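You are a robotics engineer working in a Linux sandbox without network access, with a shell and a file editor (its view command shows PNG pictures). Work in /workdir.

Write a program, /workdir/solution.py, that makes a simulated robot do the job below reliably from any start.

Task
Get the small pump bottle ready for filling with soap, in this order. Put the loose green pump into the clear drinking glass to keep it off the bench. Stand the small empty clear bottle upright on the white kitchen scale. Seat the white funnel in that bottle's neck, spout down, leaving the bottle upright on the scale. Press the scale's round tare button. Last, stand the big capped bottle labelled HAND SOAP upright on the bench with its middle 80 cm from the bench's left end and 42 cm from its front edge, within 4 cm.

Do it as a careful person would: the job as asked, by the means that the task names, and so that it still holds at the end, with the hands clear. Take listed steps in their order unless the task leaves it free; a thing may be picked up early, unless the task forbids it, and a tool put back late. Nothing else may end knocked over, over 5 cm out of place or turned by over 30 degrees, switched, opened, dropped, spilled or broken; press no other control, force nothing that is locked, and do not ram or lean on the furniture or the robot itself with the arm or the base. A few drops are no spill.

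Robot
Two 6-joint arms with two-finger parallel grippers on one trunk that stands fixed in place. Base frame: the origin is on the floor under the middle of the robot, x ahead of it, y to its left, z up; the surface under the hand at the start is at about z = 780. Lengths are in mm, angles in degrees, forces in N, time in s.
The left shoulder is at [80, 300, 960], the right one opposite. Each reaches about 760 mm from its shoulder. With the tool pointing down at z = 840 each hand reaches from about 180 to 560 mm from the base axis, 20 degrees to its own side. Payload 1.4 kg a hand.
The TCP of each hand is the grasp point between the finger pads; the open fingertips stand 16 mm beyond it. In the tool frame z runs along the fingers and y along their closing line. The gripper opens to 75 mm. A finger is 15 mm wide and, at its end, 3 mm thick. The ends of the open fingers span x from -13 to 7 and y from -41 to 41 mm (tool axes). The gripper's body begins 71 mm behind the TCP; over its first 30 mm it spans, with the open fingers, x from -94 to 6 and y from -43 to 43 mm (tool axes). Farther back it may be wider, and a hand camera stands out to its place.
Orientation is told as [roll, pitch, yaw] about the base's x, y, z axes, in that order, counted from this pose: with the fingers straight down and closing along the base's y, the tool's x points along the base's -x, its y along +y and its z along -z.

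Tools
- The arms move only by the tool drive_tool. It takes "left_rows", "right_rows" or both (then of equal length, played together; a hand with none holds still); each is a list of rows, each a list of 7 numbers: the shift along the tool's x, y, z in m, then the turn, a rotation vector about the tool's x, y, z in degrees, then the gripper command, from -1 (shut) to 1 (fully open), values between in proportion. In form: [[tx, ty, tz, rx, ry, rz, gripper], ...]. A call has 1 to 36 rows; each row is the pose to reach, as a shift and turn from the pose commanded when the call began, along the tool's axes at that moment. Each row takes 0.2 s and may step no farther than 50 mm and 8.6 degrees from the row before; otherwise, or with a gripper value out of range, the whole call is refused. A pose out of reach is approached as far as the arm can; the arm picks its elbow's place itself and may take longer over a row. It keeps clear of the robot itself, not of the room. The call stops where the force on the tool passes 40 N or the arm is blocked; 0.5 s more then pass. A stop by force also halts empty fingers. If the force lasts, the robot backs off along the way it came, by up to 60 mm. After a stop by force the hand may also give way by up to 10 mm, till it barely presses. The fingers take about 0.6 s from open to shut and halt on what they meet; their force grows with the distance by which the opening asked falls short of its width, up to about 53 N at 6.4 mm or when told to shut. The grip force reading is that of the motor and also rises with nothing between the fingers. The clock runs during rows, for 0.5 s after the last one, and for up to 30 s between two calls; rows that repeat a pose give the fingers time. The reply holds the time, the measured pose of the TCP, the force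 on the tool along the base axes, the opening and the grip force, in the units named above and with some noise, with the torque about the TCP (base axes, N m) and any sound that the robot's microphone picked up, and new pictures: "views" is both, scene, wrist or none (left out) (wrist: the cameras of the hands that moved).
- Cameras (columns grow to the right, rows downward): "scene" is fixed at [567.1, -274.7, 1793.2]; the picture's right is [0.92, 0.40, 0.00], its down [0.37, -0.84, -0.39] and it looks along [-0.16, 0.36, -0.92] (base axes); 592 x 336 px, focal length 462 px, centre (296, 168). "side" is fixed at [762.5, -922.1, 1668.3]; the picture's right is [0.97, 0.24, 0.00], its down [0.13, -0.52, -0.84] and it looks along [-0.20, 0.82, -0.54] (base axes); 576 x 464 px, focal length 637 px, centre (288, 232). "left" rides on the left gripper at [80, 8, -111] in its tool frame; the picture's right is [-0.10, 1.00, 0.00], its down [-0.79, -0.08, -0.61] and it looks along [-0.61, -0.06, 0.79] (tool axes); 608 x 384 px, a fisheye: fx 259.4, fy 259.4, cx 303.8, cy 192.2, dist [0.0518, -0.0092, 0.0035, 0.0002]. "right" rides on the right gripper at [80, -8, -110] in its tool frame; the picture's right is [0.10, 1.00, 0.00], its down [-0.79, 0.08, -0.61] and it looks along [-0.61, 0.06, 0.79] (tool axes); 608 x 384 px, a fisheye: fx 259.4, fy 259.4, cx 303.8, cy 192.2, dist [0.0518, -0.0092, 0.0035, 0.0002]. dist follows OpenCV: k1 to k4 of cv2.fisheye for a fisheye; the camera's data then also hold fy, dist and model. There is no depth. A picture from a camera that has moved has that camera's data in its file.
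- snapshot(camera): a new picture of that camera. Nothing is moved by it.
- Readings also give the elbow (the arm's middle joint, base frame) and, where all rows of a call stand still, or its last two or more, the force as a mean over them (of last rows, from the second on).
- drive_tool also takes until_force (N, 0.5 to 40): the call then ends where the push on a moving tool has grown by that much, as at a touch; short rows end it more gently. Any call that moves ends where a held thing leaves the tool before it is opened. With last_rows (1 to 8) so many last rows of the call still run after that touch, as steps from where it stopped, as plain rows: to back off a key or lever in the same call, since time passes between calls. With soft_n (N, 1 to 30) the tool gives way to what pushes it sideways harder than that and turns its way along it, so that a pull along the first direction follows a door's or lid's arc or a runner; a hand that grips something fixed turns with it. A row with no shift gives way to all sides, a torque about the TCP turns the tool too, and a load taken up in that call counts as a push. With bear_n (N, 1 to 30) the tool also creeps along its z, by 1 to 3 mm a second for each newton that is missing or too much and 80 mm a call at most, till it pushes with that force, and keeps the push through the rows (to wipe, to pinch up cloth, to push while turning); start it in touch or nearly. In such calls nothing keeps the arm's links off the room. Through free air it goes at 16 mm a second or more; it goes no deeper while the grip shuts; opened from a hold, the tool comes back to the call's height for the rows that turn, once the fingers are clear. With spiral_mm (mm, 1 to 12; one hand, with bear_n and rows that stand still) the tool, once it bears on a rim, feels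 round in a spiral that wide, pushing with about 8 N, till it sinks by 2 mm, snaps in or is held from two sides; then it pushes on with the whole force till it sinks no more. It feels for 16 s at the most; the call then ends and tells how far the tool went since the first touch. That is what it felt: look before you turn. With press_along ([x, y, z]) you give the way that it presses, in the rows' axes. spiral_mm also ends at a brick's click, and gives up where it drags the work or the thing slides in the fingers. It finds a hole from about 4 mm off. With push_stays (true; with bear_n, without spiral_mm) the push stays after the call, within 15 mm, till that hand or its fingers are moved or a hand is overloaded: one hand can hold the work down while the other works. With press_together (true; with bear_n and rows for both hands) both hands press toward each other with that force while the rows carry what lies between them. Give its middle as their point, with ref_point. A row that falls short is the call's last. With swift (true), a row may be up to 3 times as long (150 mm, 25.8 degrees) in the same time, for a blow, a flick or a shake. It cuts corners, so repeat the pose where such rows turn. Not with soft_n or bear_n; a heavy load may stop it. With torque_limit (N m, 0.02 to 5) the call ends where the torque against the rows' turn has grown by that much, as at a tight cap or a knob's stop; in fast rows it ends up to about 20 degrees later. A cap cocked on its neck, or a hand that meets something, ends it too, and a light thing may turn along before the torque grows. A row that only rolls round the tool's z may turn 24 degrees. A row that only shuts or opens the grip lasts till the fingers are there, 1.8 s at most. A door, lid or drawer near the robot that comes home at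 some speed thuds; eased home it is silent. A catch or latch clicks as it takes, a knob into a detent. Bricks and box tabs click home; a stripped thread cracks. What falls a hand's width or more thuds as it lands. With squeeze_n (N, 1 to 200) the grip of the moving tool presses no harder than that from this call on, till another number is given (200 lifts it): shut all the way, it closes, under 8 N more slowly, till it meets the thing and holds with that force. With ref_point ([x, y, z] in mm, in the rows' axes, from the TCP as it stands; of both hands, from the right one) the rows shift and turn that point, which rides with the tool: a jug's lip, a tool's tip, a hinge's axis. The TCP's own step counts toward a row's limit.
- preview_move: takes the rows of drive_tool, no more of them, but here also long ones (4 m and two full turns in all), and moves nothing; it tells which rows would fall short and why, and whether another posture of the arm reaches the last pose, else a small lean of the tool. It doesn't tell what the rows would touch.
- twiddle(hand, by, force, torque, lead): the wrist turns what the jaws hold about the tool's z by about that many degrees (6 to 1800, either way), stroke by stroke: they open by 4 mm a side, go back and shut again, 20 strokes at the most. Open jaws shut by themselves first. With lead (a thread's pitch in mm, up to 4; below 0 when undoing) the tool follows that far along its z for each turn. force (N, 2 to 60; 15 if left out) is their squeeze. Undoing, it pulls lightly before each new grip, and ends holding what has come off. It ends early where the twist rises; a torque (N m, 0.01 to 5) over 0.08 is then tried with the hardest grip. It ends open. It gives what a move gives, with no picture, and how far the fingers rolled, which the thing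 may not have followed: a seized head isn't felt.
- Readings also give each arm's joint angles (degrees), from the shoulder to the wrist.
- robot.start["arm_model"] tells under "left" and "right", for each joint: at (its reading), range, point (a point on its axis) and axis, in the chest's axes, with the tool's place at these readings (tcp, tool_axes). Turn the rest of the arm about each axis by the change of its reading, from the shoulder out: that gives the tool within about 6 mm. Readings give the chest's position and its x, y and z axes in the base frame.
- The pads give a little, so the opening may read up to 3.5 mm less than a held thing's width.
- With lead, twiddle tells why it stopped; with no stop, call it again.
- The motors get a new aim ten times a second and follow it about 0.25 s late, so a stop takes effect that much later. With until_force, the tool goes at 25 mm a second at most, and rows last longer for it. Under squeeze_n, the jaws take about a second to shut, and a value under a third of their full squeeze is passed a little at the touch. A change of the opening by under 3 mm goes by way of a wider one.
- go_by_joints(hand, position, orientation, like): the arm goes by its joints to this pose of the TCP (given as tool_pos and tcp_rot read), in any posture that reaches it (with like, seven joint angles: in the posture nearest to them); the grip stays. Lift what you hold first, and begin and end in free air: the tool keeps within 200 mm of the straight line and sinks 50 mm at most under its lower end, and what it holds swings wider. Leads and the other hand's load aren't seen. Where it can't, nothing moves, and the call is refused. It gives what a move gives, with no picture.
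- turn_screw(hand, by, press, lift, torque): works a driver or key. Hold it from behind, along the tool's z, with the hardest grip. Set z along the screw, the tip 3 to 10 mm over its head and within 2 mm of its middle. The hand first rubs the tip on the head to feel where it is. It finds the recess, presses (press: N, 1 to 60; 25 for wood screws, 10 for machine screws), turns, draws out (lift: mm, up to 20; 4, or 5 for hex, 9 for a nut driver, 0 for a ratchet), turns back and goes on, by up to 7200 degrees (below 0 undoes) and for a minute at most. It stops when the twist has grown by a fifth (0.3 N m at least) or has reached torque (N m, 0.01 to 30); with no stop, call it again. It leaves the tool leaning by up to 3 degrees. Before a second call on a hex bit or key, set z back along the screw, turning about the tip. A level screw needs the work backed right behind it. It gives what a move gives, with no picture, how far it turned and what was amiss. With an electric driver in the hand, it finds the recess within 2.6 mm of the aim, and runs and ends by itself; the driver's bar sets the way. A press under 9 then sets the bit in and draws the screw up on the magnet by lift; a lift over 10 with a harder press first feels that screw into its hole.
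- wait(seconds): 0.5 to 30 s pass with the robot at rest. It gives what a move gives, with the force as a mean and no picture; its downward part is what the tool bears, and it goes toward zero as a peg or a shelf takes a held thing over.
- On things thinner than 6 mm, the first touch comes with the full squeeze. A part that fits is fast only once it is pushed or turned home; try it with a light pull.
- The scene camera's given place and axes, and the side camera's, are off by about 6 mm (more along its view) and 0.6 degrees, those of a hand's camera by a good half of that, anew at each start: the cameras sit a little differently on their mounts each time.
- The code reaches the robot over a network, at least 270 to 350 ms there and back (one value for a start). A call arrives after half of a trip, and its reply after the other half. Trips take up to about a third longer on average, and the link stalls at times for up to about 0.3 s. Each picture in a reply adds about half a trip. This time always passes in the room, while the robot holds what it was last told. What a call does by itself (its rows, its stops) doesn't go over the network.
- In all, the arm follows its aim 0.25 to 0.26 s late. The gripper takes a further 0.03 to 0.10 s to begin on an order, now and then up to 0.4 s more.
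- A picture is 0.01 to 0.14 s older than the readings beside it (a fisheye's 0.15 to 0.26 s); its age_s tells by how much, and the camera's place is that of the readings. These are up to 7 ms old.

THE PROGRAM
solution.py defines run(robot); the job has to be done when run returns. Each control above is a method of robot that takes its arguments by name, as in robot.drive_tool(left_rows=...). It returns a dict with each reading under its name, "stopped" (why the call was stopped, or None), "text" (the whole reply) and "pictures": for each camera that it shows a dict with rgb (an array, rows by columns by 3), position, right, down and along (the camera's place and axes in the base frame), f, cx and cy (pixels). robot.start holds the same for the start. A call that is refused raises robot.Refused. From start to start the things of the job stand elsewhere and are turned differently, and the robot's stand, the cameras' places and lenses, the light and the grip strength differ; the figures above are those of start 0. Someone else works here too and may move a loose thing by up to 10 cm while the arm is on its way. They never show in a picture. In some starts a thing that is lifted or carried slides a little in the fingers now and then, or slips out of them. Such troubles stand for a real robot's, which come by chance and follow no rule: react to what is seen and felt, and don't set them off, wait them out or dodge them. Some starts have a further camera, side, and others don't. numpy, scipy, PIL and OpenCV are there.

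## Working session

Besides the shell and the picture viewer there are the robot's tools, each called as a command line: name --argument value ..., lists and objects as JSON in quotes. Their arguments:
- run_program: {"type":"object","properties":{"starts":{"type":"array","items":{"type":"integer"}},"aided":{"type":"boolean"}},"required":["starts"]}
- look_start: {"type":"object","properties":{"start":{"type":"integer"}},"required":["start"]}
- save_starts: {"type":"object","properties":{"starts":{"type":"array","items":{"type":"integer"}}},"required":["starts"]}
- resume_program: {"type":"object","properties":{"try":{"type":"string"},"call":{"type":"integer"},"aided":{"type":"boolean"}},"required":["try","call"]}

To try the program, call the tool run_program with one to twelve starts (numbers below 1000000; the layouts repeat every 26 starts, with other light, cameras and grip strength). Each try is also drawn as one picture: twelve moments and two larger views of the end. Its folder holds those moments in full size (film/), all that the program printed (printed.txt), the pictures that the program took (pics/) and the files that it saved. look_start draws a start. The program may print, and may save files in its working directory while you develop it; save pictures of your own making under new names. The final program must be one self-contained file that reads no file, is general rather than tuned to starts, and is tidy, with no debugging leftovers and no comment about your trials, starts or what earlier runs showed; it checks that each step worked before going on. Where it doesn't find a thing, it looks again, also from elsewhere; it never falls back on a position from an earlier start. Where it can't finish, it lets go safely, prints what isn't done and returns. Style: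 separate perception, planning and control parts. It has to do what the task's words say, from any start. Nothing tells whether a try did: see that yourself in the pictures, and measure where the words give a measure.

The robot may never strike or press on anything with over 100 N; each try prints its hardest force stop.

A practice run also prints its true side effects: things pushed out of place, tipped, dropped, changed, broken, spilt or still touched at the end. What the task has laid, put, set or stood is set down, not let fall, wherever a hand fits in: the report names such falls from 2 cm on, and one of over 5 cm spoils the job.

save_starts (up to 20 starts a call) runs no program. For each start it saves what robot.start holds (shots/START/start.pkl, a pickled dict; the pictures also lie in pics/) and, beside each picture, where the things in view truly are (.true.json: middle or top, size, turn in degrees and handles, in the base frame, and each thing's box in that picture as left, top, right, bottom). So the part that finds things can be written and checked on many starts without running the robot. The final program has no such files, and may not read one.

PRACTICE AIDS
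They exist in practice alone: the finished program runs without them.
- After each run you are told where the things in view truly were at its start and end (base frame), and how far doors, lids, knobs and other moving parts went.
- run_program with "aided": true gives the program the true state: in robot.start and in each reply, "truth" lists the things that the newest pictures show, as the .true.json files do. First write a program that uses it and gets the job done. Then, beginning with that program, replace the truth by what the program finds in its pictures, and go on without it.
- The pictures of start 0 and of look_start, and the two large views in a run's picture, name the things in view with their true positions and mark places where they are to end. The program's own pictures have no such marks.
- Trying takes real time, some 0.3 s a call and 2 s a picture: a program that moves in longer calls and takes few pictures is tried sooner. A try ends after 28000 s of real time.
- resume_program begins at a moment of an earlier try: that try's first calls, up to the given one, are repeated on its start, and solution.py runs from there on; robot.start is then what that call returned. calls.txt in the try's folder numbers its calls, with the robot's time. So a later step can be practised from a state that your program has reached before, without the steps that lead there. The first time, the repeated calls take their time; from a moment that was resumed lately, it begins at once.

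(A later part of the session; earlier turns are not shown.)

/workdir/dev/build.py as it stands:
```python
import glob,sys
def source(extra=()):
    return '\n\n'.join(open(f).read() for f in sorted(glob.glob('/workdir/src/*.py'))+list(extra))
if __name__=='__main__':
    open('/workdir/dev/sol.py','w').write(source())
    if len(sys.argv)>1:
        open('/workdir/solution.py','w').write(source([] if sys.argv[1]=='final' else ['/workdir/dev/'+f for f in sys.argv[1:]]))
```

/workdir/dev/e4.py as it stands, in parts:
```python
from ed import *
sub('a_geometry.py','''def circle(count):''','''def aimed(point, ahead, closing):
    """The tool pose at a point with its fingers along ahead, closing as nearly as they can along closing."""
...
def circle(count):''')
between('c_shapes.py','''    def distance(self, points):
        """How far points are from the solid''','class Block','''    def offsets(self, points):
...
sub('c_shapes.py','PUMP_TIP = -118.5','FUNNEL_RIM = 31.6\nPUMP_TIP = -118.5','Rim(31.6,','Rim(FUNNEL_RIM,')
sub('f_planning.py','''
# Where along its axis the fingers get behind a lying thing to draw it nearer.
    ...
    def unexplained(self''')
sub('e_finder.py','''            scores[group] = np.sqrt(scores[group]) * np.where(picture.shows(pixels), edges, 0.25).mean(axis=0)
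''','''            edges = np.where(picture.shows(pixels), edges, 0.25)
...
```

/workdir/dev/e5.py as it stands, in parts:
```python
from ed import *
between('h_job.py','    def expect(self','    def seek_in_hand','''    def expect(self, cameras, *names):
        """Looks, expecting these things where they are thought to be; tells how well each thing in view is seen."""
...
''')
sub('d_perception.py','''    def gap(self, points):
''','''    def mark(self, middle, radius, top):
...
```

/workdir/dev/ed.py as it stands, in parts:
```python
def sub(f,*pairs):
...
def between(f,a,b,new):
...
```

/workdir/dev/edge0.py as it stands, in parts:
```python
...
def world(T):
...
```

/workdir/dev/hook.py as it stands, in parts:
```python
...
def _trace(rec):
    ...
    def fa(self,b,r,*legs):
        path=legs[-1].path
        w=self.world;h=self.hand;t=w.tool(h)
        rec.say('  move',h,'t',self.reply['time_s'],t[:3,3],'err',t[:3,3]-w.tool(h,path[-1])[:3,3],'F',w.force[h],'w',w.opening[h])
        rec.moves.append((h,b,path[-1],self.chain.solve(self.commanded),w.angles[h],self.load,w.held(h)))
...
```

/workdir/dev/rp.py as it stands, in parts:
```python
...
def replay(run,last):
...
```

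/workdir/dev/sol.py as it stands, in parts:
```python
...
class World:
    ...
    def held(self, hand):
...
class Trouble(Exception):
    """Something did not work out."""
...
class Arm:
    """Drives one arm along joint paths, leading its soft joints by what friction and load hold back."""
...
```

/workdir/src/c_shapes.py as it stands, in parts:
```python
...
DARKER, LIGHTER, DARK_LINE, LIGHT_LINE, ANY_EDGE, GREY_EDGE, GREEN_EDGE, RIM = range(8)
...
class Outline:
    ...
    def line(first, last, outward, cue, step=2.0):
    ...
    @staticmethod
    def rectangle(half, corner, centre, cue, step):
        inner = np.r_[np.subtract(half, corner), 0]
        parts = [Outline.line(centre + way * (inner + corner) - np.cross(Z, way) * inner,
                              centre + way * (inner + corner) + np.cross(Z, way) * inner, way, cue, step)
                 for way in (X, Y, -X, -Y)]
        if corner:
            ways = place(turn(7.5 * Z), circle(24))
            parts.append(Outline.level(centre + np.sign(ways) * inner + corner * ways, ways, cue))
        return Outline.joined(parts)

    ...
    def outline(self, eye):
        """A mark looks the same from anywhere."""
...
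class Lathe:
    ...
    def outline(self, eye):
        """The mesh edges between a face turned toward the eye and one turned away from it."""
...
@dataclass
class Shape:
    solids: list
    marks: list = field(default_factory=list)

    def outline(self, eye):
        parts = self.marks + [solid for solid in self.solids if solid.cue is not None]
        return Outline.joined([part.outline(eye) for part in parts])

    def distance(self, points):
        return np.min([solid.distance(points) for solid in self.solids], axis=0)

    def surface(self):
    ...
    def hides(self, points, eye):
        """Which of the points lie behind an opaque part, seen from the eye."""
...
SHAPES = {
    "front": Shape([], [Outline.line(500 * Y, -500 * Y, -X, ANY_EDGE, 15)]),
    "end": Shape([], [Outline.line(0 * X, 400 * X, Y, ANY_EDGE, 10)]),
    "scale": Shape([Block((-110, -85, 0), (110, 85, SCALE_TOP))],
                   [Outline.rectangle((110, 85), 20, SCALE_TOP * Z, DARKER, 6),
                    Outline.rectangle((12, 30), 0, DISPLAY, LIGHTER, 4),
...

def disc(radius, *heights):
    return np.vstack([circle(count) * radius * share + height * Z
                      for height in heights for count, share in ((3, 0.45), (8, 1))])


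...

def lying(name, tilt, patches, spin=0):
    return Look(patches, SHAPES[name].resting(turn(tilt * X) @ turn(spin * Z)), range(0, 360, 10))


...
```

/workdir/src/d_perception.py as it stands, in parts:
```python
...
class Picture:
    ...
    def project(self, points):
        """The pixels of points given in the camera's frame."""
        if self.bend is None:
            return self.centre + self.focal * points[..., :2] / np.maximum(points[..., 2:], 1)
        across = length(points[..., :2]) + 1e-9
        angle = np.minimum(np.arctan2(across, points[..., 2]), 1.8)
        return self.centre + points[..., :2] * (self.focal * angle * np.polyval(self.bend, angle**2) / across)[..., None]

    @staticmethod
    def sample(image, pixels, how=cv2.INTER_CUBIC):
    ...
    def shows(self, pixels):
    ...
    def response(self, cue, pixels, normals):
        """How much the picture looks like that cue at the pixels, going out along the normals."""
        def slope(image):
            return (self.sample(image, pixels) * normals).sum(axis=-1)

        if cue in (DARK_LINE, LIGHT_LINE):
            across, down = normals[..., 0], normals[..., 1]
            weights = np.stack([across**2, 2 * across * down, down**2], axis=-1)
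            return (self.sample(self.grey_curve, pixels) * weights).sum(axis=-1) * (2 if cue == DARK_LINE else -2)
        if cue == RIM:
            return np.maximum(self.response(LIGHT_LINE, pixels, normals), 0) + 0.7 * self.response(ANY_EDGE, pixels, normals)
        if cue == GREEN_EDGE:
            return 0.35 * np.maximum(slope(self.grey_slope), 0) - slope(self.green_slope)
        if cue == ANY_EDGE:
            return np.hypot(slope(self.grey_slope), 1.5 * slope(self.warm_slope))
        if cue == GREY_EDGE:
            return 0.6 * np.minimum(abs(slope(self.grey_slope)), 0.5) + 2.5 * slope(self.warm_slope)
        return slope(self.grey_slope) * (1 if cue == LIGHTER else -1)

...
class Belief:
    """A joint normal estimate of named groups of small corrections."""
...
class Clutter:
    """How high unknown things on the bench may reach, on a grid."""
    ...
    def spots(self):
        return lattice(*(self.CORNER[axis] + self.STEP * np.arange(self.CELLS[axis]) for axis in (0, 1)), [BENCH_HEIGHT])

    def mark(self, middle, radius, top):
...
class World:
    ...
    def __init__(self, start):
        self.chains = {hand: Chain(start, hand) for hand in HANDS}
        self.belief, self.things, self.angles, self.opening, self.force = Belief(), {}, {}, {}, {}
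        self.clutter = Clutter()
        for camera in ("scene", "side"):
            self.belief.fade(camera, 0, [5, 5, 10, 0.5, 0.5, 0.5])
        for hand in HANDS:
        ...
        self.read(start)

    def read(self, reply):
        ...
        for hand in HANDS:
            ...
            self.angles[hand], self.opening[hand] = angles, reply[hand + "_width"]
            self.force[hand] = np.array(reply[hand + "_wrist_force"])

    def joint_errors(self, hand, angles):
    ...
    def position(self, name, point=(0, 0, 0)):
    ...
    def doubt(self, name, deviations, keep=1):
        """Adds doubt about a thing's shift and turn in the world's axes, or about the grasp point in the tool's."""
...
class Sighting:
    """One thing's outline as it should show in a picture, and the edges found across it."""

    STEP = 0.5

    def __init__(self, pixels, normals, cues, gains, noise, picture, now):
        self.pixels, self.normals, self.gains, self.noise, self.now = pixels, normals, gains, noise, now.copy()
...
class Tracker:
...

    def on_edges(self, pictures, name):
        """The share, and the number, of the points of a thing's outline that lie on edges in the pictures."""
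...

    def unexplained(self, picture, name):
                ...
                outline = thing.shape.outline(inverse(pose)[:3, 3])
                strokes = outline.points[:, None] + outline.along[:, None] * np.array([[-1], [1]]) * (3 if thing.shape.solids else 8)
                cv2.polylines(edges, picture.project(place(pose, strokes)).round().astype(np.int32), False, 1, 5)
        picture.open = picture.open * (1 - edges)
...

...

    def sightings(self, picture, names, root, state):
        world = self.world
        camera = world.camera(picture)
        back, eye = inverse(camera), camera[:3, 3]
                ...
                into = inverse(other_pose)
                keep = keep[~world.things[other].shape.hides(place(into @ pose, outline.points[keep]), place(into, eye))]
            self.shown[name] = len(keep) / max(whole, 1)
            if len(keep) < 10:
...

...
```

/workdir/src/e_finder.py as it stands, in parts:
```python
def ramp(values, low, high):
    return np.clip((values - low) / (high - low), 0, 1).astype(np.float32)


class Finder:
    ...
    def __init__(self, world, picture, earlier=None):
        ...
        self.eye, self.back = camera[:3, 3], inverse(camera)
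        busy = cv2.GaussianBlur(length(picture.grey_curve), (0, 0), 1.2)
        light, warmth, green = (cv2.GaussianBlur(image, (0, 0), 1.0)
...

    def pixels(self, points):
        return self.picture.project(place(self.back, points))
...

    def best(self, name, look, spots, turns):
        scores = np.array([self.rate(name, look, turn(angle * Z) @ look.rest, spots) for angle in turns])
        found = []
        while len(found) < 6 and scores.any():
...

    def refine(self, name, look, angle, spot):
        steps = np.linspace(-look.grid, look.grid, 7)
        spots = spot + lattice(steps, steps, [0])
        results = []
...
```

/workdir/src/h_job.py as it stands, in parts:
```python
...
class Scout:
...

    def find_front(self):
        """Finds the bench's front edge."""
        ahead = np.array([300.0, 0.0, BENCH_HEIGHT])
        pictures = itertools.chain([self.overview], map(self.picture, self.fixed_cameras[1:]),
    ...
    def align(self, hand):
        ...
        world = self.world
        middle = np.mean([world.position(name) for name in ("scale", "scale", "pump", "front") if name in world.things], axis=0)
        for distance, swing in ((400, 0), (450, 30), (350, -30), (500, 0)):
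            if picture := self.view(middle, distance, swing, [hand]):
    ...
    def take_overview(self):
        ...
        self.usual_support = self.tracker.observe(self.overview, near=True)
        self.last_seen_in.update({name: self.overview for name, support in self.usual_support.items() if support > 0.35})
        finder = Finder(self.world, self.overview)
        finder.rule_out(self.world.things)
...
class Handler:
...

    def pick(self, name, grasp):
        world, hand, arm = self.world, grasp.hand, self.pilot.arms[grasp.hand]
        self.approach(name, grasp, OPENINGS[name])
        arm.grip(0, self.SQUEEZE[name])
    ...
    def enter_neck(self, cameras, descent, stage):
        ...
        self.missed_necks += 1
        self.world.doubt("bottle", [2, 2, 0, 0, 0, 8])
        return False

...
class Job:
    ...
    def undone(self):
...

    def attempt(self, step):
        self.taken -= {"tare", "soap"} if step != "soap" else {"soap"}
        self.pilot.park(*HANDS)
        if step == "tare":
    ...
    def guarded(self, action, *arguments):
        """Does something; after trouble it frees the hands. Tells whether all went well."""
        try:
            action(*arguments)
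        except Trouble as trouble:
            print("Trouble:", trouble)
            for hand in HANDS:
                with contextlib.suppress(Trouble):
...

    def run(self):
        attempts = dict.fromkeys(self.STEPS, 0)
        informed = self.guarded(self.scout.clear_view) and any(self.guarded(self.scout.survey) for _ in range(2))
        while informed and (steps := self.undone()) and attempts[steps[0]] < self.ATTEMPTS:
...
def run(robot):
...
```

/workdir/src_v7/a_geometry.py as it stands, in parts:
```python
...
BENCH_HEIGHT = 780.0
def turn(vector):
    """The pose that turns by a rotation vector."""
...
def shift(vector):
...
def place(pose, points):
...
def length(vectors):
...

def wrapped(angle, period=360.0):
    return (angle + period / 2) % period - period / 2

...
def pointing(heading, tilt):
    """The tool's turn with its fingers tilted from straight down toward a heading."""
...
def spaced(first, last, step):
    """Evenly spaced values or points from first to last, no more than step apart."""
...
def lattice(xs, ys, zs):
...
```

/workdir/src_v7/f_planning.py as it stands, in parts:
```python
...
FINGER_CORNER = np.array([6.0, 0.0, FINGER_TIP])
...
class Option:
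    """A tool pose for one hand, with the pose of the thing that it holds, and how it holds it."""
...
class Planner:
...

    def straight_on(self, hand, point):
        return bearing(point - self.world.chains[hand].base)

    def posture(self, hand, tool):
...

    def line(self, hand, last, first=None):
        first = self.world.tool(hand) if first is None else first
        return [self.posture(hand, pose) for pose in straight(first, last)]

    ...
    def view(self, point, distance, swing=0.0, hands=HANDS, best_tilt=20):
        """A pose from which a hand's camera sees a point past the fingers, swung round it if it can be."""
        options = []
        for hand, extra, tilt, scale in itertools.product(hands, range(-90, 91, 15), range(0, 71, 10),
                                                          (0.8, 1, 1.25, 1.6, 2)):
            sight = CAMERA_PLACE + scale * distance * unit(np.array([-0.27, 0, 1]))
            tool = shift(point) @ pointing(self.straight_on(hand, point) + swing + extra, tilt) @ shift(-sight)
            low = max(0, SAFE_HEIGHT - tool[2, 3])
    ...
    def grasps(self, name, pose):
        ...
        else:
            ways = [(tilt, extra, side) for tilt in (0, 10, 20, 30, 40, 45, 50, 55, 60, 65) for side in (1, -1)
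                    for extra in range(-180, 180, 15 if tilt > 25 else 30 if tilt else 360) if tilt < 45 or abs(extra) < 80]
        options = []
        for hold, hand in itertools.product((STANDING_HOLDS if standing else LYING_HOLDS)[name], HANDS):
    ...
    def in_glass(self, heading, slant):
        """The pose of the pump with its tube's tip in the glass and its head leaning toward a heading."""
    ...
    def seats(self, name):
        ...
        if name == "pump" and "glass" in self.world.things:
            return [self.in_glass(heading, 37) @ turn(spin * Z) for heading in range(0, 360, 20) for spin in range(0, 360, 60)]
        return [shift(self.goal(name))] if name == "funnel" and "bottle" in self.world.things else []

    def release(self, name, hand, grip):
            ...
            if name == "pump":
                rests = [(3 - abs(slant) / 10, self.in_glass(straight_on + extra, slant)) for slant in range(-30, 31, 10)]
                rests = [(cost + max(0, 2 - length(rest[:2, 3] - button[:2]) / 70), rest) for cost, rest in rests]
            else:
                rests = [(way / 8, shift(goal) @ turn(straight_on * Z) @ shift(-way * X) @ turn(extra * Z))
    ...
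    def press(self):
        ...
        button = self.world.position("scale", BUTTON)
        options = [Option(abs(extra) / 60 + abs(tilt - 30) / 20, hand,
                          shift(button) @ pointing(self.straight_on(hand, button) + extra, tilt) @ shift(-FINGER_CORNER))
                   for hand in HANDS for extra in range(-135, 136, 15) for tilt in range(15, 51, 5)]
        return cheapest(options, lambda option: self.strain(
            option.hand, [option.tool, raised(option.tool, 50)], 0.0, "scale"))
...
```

```bash
cd /workdir/dev; export OMP_NUM_THREADS=1; python - <<'E'
from ed import *
sub('a_geometry.py',
'''def wrapped(angle, period=360.0):
    return''','''def wrapped(angle, period):
    """The angle nearest to zero that differs from the given one by whole periods."""
    return''')
sub('c_shapes.py',
'''    def rectangle(half, corner, centre, cue, step):
''','''    def rectangle(half, corner, centre, cue, step):
        """A level rectangle from its half sides and the radius of its corners."""
''',
'''class Shape:
    solids''','''class Shape:
    """A thing's solid parts, and the marks on it that show besides their outlines."""
    solids''',
'''def disc(radius, *heights):
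''','''def disc(radius, *heights):
    """A few points spread over a level disc at each of the heights."""
''',
'''def lying(name, tilt, patches, spin=0):
''','''def lying(name, tilt, patches, spin=0):
    """The look of a thing that lies with its axis tilted so far from the vertical."""
''')
sub('d_perception.py',
'''        return self.centre + points[..., :2] * (self.focal * angle * np.polyval(self.bend, angle**2) / across)[..., None]
''','''        radius = self.focal * angle * np.polyval(self.bend, angle**2)
        return self.centre + points[..., :2] * (radius / across)[..., None]
''',
'''            return np.maximum(self.response(LIGHT_LINE, pixels, normals), 0) + 0.7 * self.response(ANY_EDGE, pixels, normals)
''','''            line, edge = (self.response(part, pixels, normals) for part in (LIGHT_LINE, ANY_EDGE))
            return np.maximum(line, 0) + 0.7 * edge
''',
'''        return lattice(*(self.CORNER[axis] + self.STEP * np.arange(self.CELLS[axis]) for axis in (0, 1)), [BENCH_HEIGHT])
''','''        xs, ys = (corner + self.STEP * np.arange(count) for corner, count in zip(self.CORNER, self.CELLS))
        return lattice(xs, ys, [BENCH_HEIGHT])
''',
'''                strokes = outline.points[:, None] + outline.along[:, None] * np.array([[-1], [1]]) * (3 if thing.shape.solids else 8)
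''','''                half = outline.along * (3 if thing.shape.solids else 8)
                strokes = np.stack([outline.points - half, outline.points + half], axis=1)
''',
'''                keep = keep[~world.things[other].shape.hides(place(into @ pose, outline.points[keep]), place(into, eye))]
''','''                hidden = world.things[other].shape.hides(place(into @ pose, outline.points[keep]), place(into, eye))
                keep = keep[~hidden]
''',
'''    def sightings(self, picture, names, root, state):
''','''    def sightings(self, picture, names, root, state):
        """The sightings of those of the things that are in view; also notes how much of each one shows."""
''',
'''self.belief, self.things, self.angles, self.opening, self.force = Belief(), {}, {}, {}, {}
        self.clutter = Clutter()
''','''self.belief, self.clutter = Belief(), Clutter()
        self.things, self.angles, self.opening = {}, {}, {}
''',
'''            self.force[hand] = np.array(reply[hand + "_wrist_force"])
''','',
'''    """One thing's outline as it should show in a picture, and the edges found across it."""
''','''    """One thing's outline as it should show in a picture, and the edges found across it.

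    The gains tell by how many pixels each point moves outward with each number of a state.
    """
''',
'''    def on_edges(self''','''    def distrust_bottle(self):
        """Allows for the bottle having been nudged."""
        self.world.doubt("bottle", [2, 2, 0, 0, 0, 8])
        self.poll = None

    def on_edges(self''')
sub('e_finder.py',
'''def ramp(values, low, high):
''','''def ramp(values, low, high):
    """Rises evenly from 0 at low to 1 at high."""
''',
'''    def best(self, name, look, spots, turns):
''','''    def best(self, name, look, spots, turns):
        """The few best poses, well apart, among the spots and turns, with their scores."""
''',
'''    def refine(self, name, look, angle, spot):
''','''    def refine(self, name, look, angle, spot):
        """The best score and pose on a finer grid around a spot and a turn."""
''',
'''    def find_front(self):
''','''    def find_front(self):
        """Where the bench begins, straight ahead of the robot."""
''')
between('e_finder.py','        busy = cv2.GaussianBlur(','    def pixels(','''        self.tints = self.tint_maps() | {"changed": self.change_map(earlier)}
        self.tints |= {"not " + name: 1 - tint for name, tint in self.tints.items()}

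    def tint_maps(self):
        """How much each pixel shows each tint, judged against the bench ahead; the scale passes for wood."""
        picture = self.picture
        images = [cv2.GaussianBlur(image, (0, 0), blur) for image, blur in (
            (np.log(picture.grey + 12), 1), (picture.warmth, 1), (picture.greenness, 1),
            (length(picture.grey_curve), 1.2))]
        bench = self.pixels(lattice(spaced(350, 750, 12), spaced(-350, 350, 12), [BENCH_HEIGHT]))
        bench = bench[picture.shows(bench)]
        light, warmth, green, busy = (image - np.median(picture.sample(image, bench) if len(bench) > 50 else image)
                                      for image in images)
        lit = ramp(light, -1.3, -0.9)
        grey = lit * ramp(-warmth, 0.01, 0.045) * ramp(-green, -0.15, -0.1)
        wood = lit * ramp(warmth, -0.075, -0.04) * ramp(-warmth, -0.3, -0.2)
        if "scale" in self.world.things:
            corners = self.pixels(self.world.position("scale", SHAPES["scale"].surface()))
            cv2.fillConvexPoly(wood, cv2.convexHull(corners.round().astype(np.int32)), 0.8)
        return {"grey": grey, "white": grey * ramp(light, -0.1, 0.3), "wood": wood, "busy": ramp(busy, 0.004, 0.03),
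                "greenish": ramp(green, 0.08, 0.18), "green": ramp(green, 0.25, 0.55)}

    def change_map(self, earlier):
        """How much each pixel differs from an earlier picture; without one, all count as changed."""
        if not earlier:
            return np.ones_like(self.picture.grey)
        ratio = cv2.GaussianBlur(np.log((self.picture.rgb + 12) / (earlier.rgb + 12)), (0, 0), 0.8)
        change = cv2.GaussianBlur(length(ratio - np.median(ratio, axis=(0, 1))), (0, 0), 1.5)
        return ramp(change - 1.5 * np.median(change), 0.01, 0.07)

''')
sub('f_planning.py',
'''            ways = [(tilt, extra, side) for tilt in (0, 10, 20, 30, 40, 45, 50, 55, 60, 65) for side in (1, -1)
                    for extra in range(-180, 180, 15 if tilt > 25 else 30 if tilt else 360) if tilt < 45 or abs(extra) < 80]
''','''            fans = [([0], [-180]), ([10, 20], range(-180, 180, 30)), ([30, 40], range(-180, 180, 15)),
                    (range(45, 66, 5), range(-75, 76, 15))]
            ways = [way for tilts, extras in fans for way in itertools.product(tilts, extras, (1, -1))]
''',
'''            return [self.in_glass(heading, 37) @ turn(spin * Z) for heading in range(0, 360, 20) for spin in range(0, 360, 60)]
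''','''            return [self.in_glass(heading, 37) @ turn(spin * Z)
                    for heading in range(0, 360, 20) for spin in range(0, 360, 60)]
''',
'''                rests = [(3 - abs(slant) / 10, self.in_glass(straight_on + extra, slant)) for slant in range(-30, 31, 10)]
''','''                rests = [(3 - abs(slant) / 10, self.in_glass(straight_on + extra, slant))
                         for slant in range(-30, 31, 10)]
''',
'''        options = [Option(abs(extra) / 60 + abs(tilt - 30) / 20, hand,
                          shift(button) @ pointing(self.straight_on(hand, button) + extra, tilt) @ shift(-FINGER_CORNER))
                   for hand in HANDS for extra in range(-135, 136, 15) for tilt in range(15, 51, 5)]
''','''        options = []
        for hand, extra, tilt in itertools.product(HANDS, range(-135, 136, 15), range(15, 51, 5)):
            tool = shift(button) @ pointing(self.straight_on(hand, button) + extra, tilt) @ shift(-FINGER_CORNER)
            options.append(Option(abs(extra) / 60 + abs(tilt - 30) / 20, hand, tool))
''',
'''    def straight_on(self, hand, point):
''','''    def straight_on(self, hand, point):
        """The heading from a hand's shoulder to a point."""
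''',
'''    def line(self, hand, last, first=None):
''','''    def line(self, hand, last, first=None):
        """The joint angles along a straight line to a pose, from another or from where the tool is."""
''')
sub('h_job.py',
'''        middle = np.mean([world.position(name) for name in ("scale", "scale", "pump", "front") if name in world.things], axis=0)
''','''        landmarks = [name for name in ("scale", "pump", "front") if name in world.things]
        weights = [2 if name == "scale" else 1 for name in landmarks]
        middle = np.average([world.position(name) for name in landmarks], axis=0, weights=weights)
''',
'''        self.last_seen_in.update({name: self.overview for name, support in self.usual_support.items() if support > 0.35})
''','''        self.last_seen_in |= {name: self.overview for name, support in self.usual_support.items() if support > 0.35}
''',
'''        self.world.doubt("bottle", [2, 2, 0, 0, 0, 8])
''','''        self.scout.tracker.distrust_bottle()
''',
'''    def pick(self, name, grasp):
''','''    def pick(self, name, grasp):
        """Takes a thing between the fingers; the opening that is left shows whether they have it rightly."""
''',
'''    def attempt(self, step):
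''','''    def attempt(self, step):
        """Tries a step once. Going back to an earlier step makes the last two due again, to keep the order."""
''',
'''        """Does something; after trouble it frees the hands. Tells whether all went well."""
        try:
            action(*arguments)
        except Trouble as trouble:
            print("Trouble:", trouble)
''','''        """Does something; after trouble of any kind it frees the hands. Tells whether all went well."""
        try:
            action(*arguments)
        except Exception as trouble:
            print(f"{type(trouble).__name__}: {trouble}")
''',
'''    def run(self):
        attempts''','''    def run(self):
        """Works on the first step that does not hold, and looks over the bench after each attempt."""
        attempts''')
sub('/workdir/dev/hook.py',"w.force[h]","np.array(self.reply[h+'_wrist_force'])")
E
python build.py hook.py; cd ../src; awk 'length>120{print FILENAME":"FNR": "$0}' *.py; cd ../dev; python - <<'E'
from rp import *
job=replay('031_start88',60);print(job.undone())
E
```

```text
['bottle', 'funnel', 'tare', 'soap']
```

```bash
cd /workdir/runs; grep -h "left the tool" */trace.txt | cut -c1-250 | sort | uniq -c | sort -rn | head -12; grep -l "left the tool" */trace.txt; cd ../dev; cat t48.py; export OMP_NUM_THREADS=1; python t48.py 029 030 031 2>&1 | tail -40
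```

```text
      1 170 TROUBLE stopped in row 10 (left hand): the held thing left the tool; the commanded pose is now the measured one
      1 170 TEXT stopped in row 10 (left hand): the held thing left the tool; the commanded pose is now the measured one []
      1 159 TROUBLE stopped in row 9 (left hand): the held thing left the tool; the commanded pose is now the measured one
      1 159 TEXT stopped in row 9 (left hand): the held thing left the tool; the commanded pose is now the measured one []
      1 123 TROUBLE stopped in row 8 (right hand): the held thing left the tool; the commanded pose is now the measured one
      1 123 TEXT stopped in row 8 (right hand): the held thing left the tool; the commanded pose is now the measured one []
      1 113 TROUBLE stopped in row 12 (right hand): the held thing left the tool; the commanded pose is now the measured one
      1 113 TEXT stopped in row 12 (right hand): the held thing left the tool; the commanded pose is now the measured one []
      1  49 TEXT stopped in row 6 (right hand): the held thing left the tool; the commanded pose is now the measured one ['stopped in row 6 (right hand): the held thing left the tool; the commanded pose is now the measured one']
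012_start1/trace.txt
018_start7/trace.txt
019_start14/trace.txt
021_start35/trace.txt
027_start52/trace.txt
import glob,re,numpy as np
for f in sorted(glob.glob('/workdir/runs/0*/trace.txt')):
    L=open(f).read().split('\n');held=None;seen=set();step=''
    for i,l in enumerate(L):
        if 'PICK' in l or 'TARE' in l: step=' '.join(l.split()[1:])
        if 'PUT_DOWN' in l: seen.add(l.split()[2][:4])
        m=re.search(r'true (.*) (\[.*\]) -> (\[.*\])',l)
        if m:
            key={'green pump':'pump','clear bottle':'bott','small funnel':'funn','soap refill bottle':'soap'}.get(m[1],m[1])
            a,b=np.array(eval(m[2])),np.array(eval(m[3]))
            if key not in seen and np.linalg.norm(b-a)>25:
                seen.add(key);t=[x for x in L[i:i+60] if 'try funnel' in x and float(x.split()[3])>.7]
                print(f.split('/')[-2],l.split()[0],step,'|',key,a,b-a,'dir %.0f'%np.degrees(np.arctan2(*(b-a)[1::-1])),t[0].split(']')[1] if t else '')
012_start1 160 PICK soap | funn [ 756. -225.  816.] [ 11. -23. -17.] dir -64 
012_start6 62 PICK funnel | funn [ 653. -219.  816.] [-54. -65. -17.] dir -130 
012_start9 11 PICK pump | tumbler [ 318. -143.  826.] [-29. -52.   0.] dir -119 
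017_start2 112 PICK soap | soap [681. 106. 868.] [ 2. -1. 26.] dir -27 
017_start6 64 PICK funnel | funn [ 653. -219.  816.] [ 98. -56. -17.] dir -30  67 160
018_start6 115 PICK soap | soap [733. -62. 868.] [ 2.  1. 25.] dir 27 
019_start16 63 PICK funnel | funn [ 598. -301.  816.] [ 85.  -2. -17.] dir -1  66 179
021_start23 62 PICK funnel | funn [647. -41. 816.] [ 58. -69. -17.] dir -50  67 118
021_start24 62 PICK funnel | funn [ 614. -225.  816.] [-63. -70. -17.] dir -132  66 52
021_start33 13 PICK pump | tumbler [378. -98. 826.] [36. 47.  0.] dir 53 
022_start23 1  | pump [319. 149. 844.] [151. -84. -50.] dir -29 
022_start23 1  | bott [551. 330. 862.] [  46. -151.  -18.] dir -73 
022_start23 1  | funn [ 704. -111.  799.] [-57.  70.  17.] dir 129 
023_start23 1  | pump [319. 149. 844.] [151. -84. -50.] dir -29 
023_start23 1  | bott [551. 330. 862.] [  46. -151.  -18.] dir -73 
023_start23 1  | funn [ 704. -111.  799.] [-57.  70.  17.] dir 129 
024_start23 1  | pump [319. 149. 844.] [151. -84. -50.] dir -29 
024_start23 1  | bott [551. 330. 862.] [  46. -151.  -18.] dir -73 
024_start23 1  | funn [ 704. -111.  799.] [-57.  70.  17.] dir 129 
025_start41 79 PICK funnel | funn [662.  16. 816.] [ 71. -48. -15.] dir -34 
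025_start43 68 PICK funnel | funn [ 602. -294.  816.] [-95.   1. -17.] dir 179  66 4
025_start47 36 PICK pump | tumbler [293. 143. 826.] [  6. 113.  -9.] dir 87 
026_start41 1  | pump [343.  77. 844.] [ 77. -62. -50.] dir -39 
026_start41 1  | bott [499. 284. 862.] [  52. -179.  -18.] dir -74 
026_start41 1  | funn [734. -33. 799.] [-72.  49.  17.] dir 146 
027_start48 70 PICK funnel | funn [ 623. -211.  816.] [-59. -47. -17.] dir -141  65 46
027_start55 72 PICK funnel | funn [ 581. -218.  816.] [ 26. -87. -17.] dir -73  68 95
027_start56 73 PICK funnel | funn [ 571. -225.  816.] [-118.   38.  -16.] dir 162  65 -25
028_start55 1  | pump [347.  79. 844.] [ 123. -164.  -50.] dir -53 
028_start55 1  | bott [548. 179. 862.] [  35. -162.  -18.] dir -78 
028_start55 1  | funn [548. 179. 930.] [  33. -397. -114.] dir -85 
030_start69 79 PICK funnel | funn [ 602. -294.  816.] [109.  63. -17.] dir 30  66 -152
031_start77 69 PICK funnel | funn [635. 287. 816.] [-26. -93.  -3.] dir -106  68 74
031_start81 74 PICK funnel | funn [ 581. -218.  816.] [ 87. -62. -17.] dir -35  67 137
031_start87 74 PICK funnel | funn [ 657. -269.  816.] [ 55. -88. -17.] dir -58  67 122
031_start89 69 PICK funnel | funn [ 666. -196.  816.] [-63. -63. -17.] dir -135  67 54
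```

```bash
cd /workdir/dev; export OMP_NUM_THREADS=1; cat > inject.py <<'E'
# ---- dev: drops a thing in mid carry
import os as _os
_KINDS=[('pump',.3),('funnel',.25),('bottle',.3),('funnel',.6),('pump',.75),('funnel',.93),('bottle',.75),('pump',.95),('funnel',.8),('bottle',.95),('funnel',.45),('soap',.5)]
_run2=run
def run(robot):
    n=0
    while True:
        try: _os.close(_os.open('/workdir/dev/inj/%d'%n,_os.O_CREAT|_os.O_EXCL));break
        except FileExistsError: n+=1
        except OSError: n=int(robot.start['pictures']['scene']['rgb'].sum());break
    kind,share=_KINDS[n%len(_KINDS)];print('inject',kind,share);state={'on':True}
    old=getattr(Arm.send,'old',Arm.send)
    def send(self,poses,**k):
        if state['on'] and self.world.held(self.hand)==kind and len(poses)>11:
            state['on']=False;i=int(len(poses)*share)
            old(self,poses[:i],**k);self.opening=min(75,self.world.opening[self.hand]+14);old(self,[self.commanded]*2);self.opening=0;old(self,[self.commanded]*2)
            self.reply=dict(self.reply,text='left the tool');self.load=0.0
            raise Trouble('the held thing left the tool')
        return old(self,poses,**k)
    send.old=old;Arm.send=send
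    _run2(robot)
E
mkdir -p inj; rm -f inj/*; python build.py hook.py inject.py
```

```text
(no output)
```

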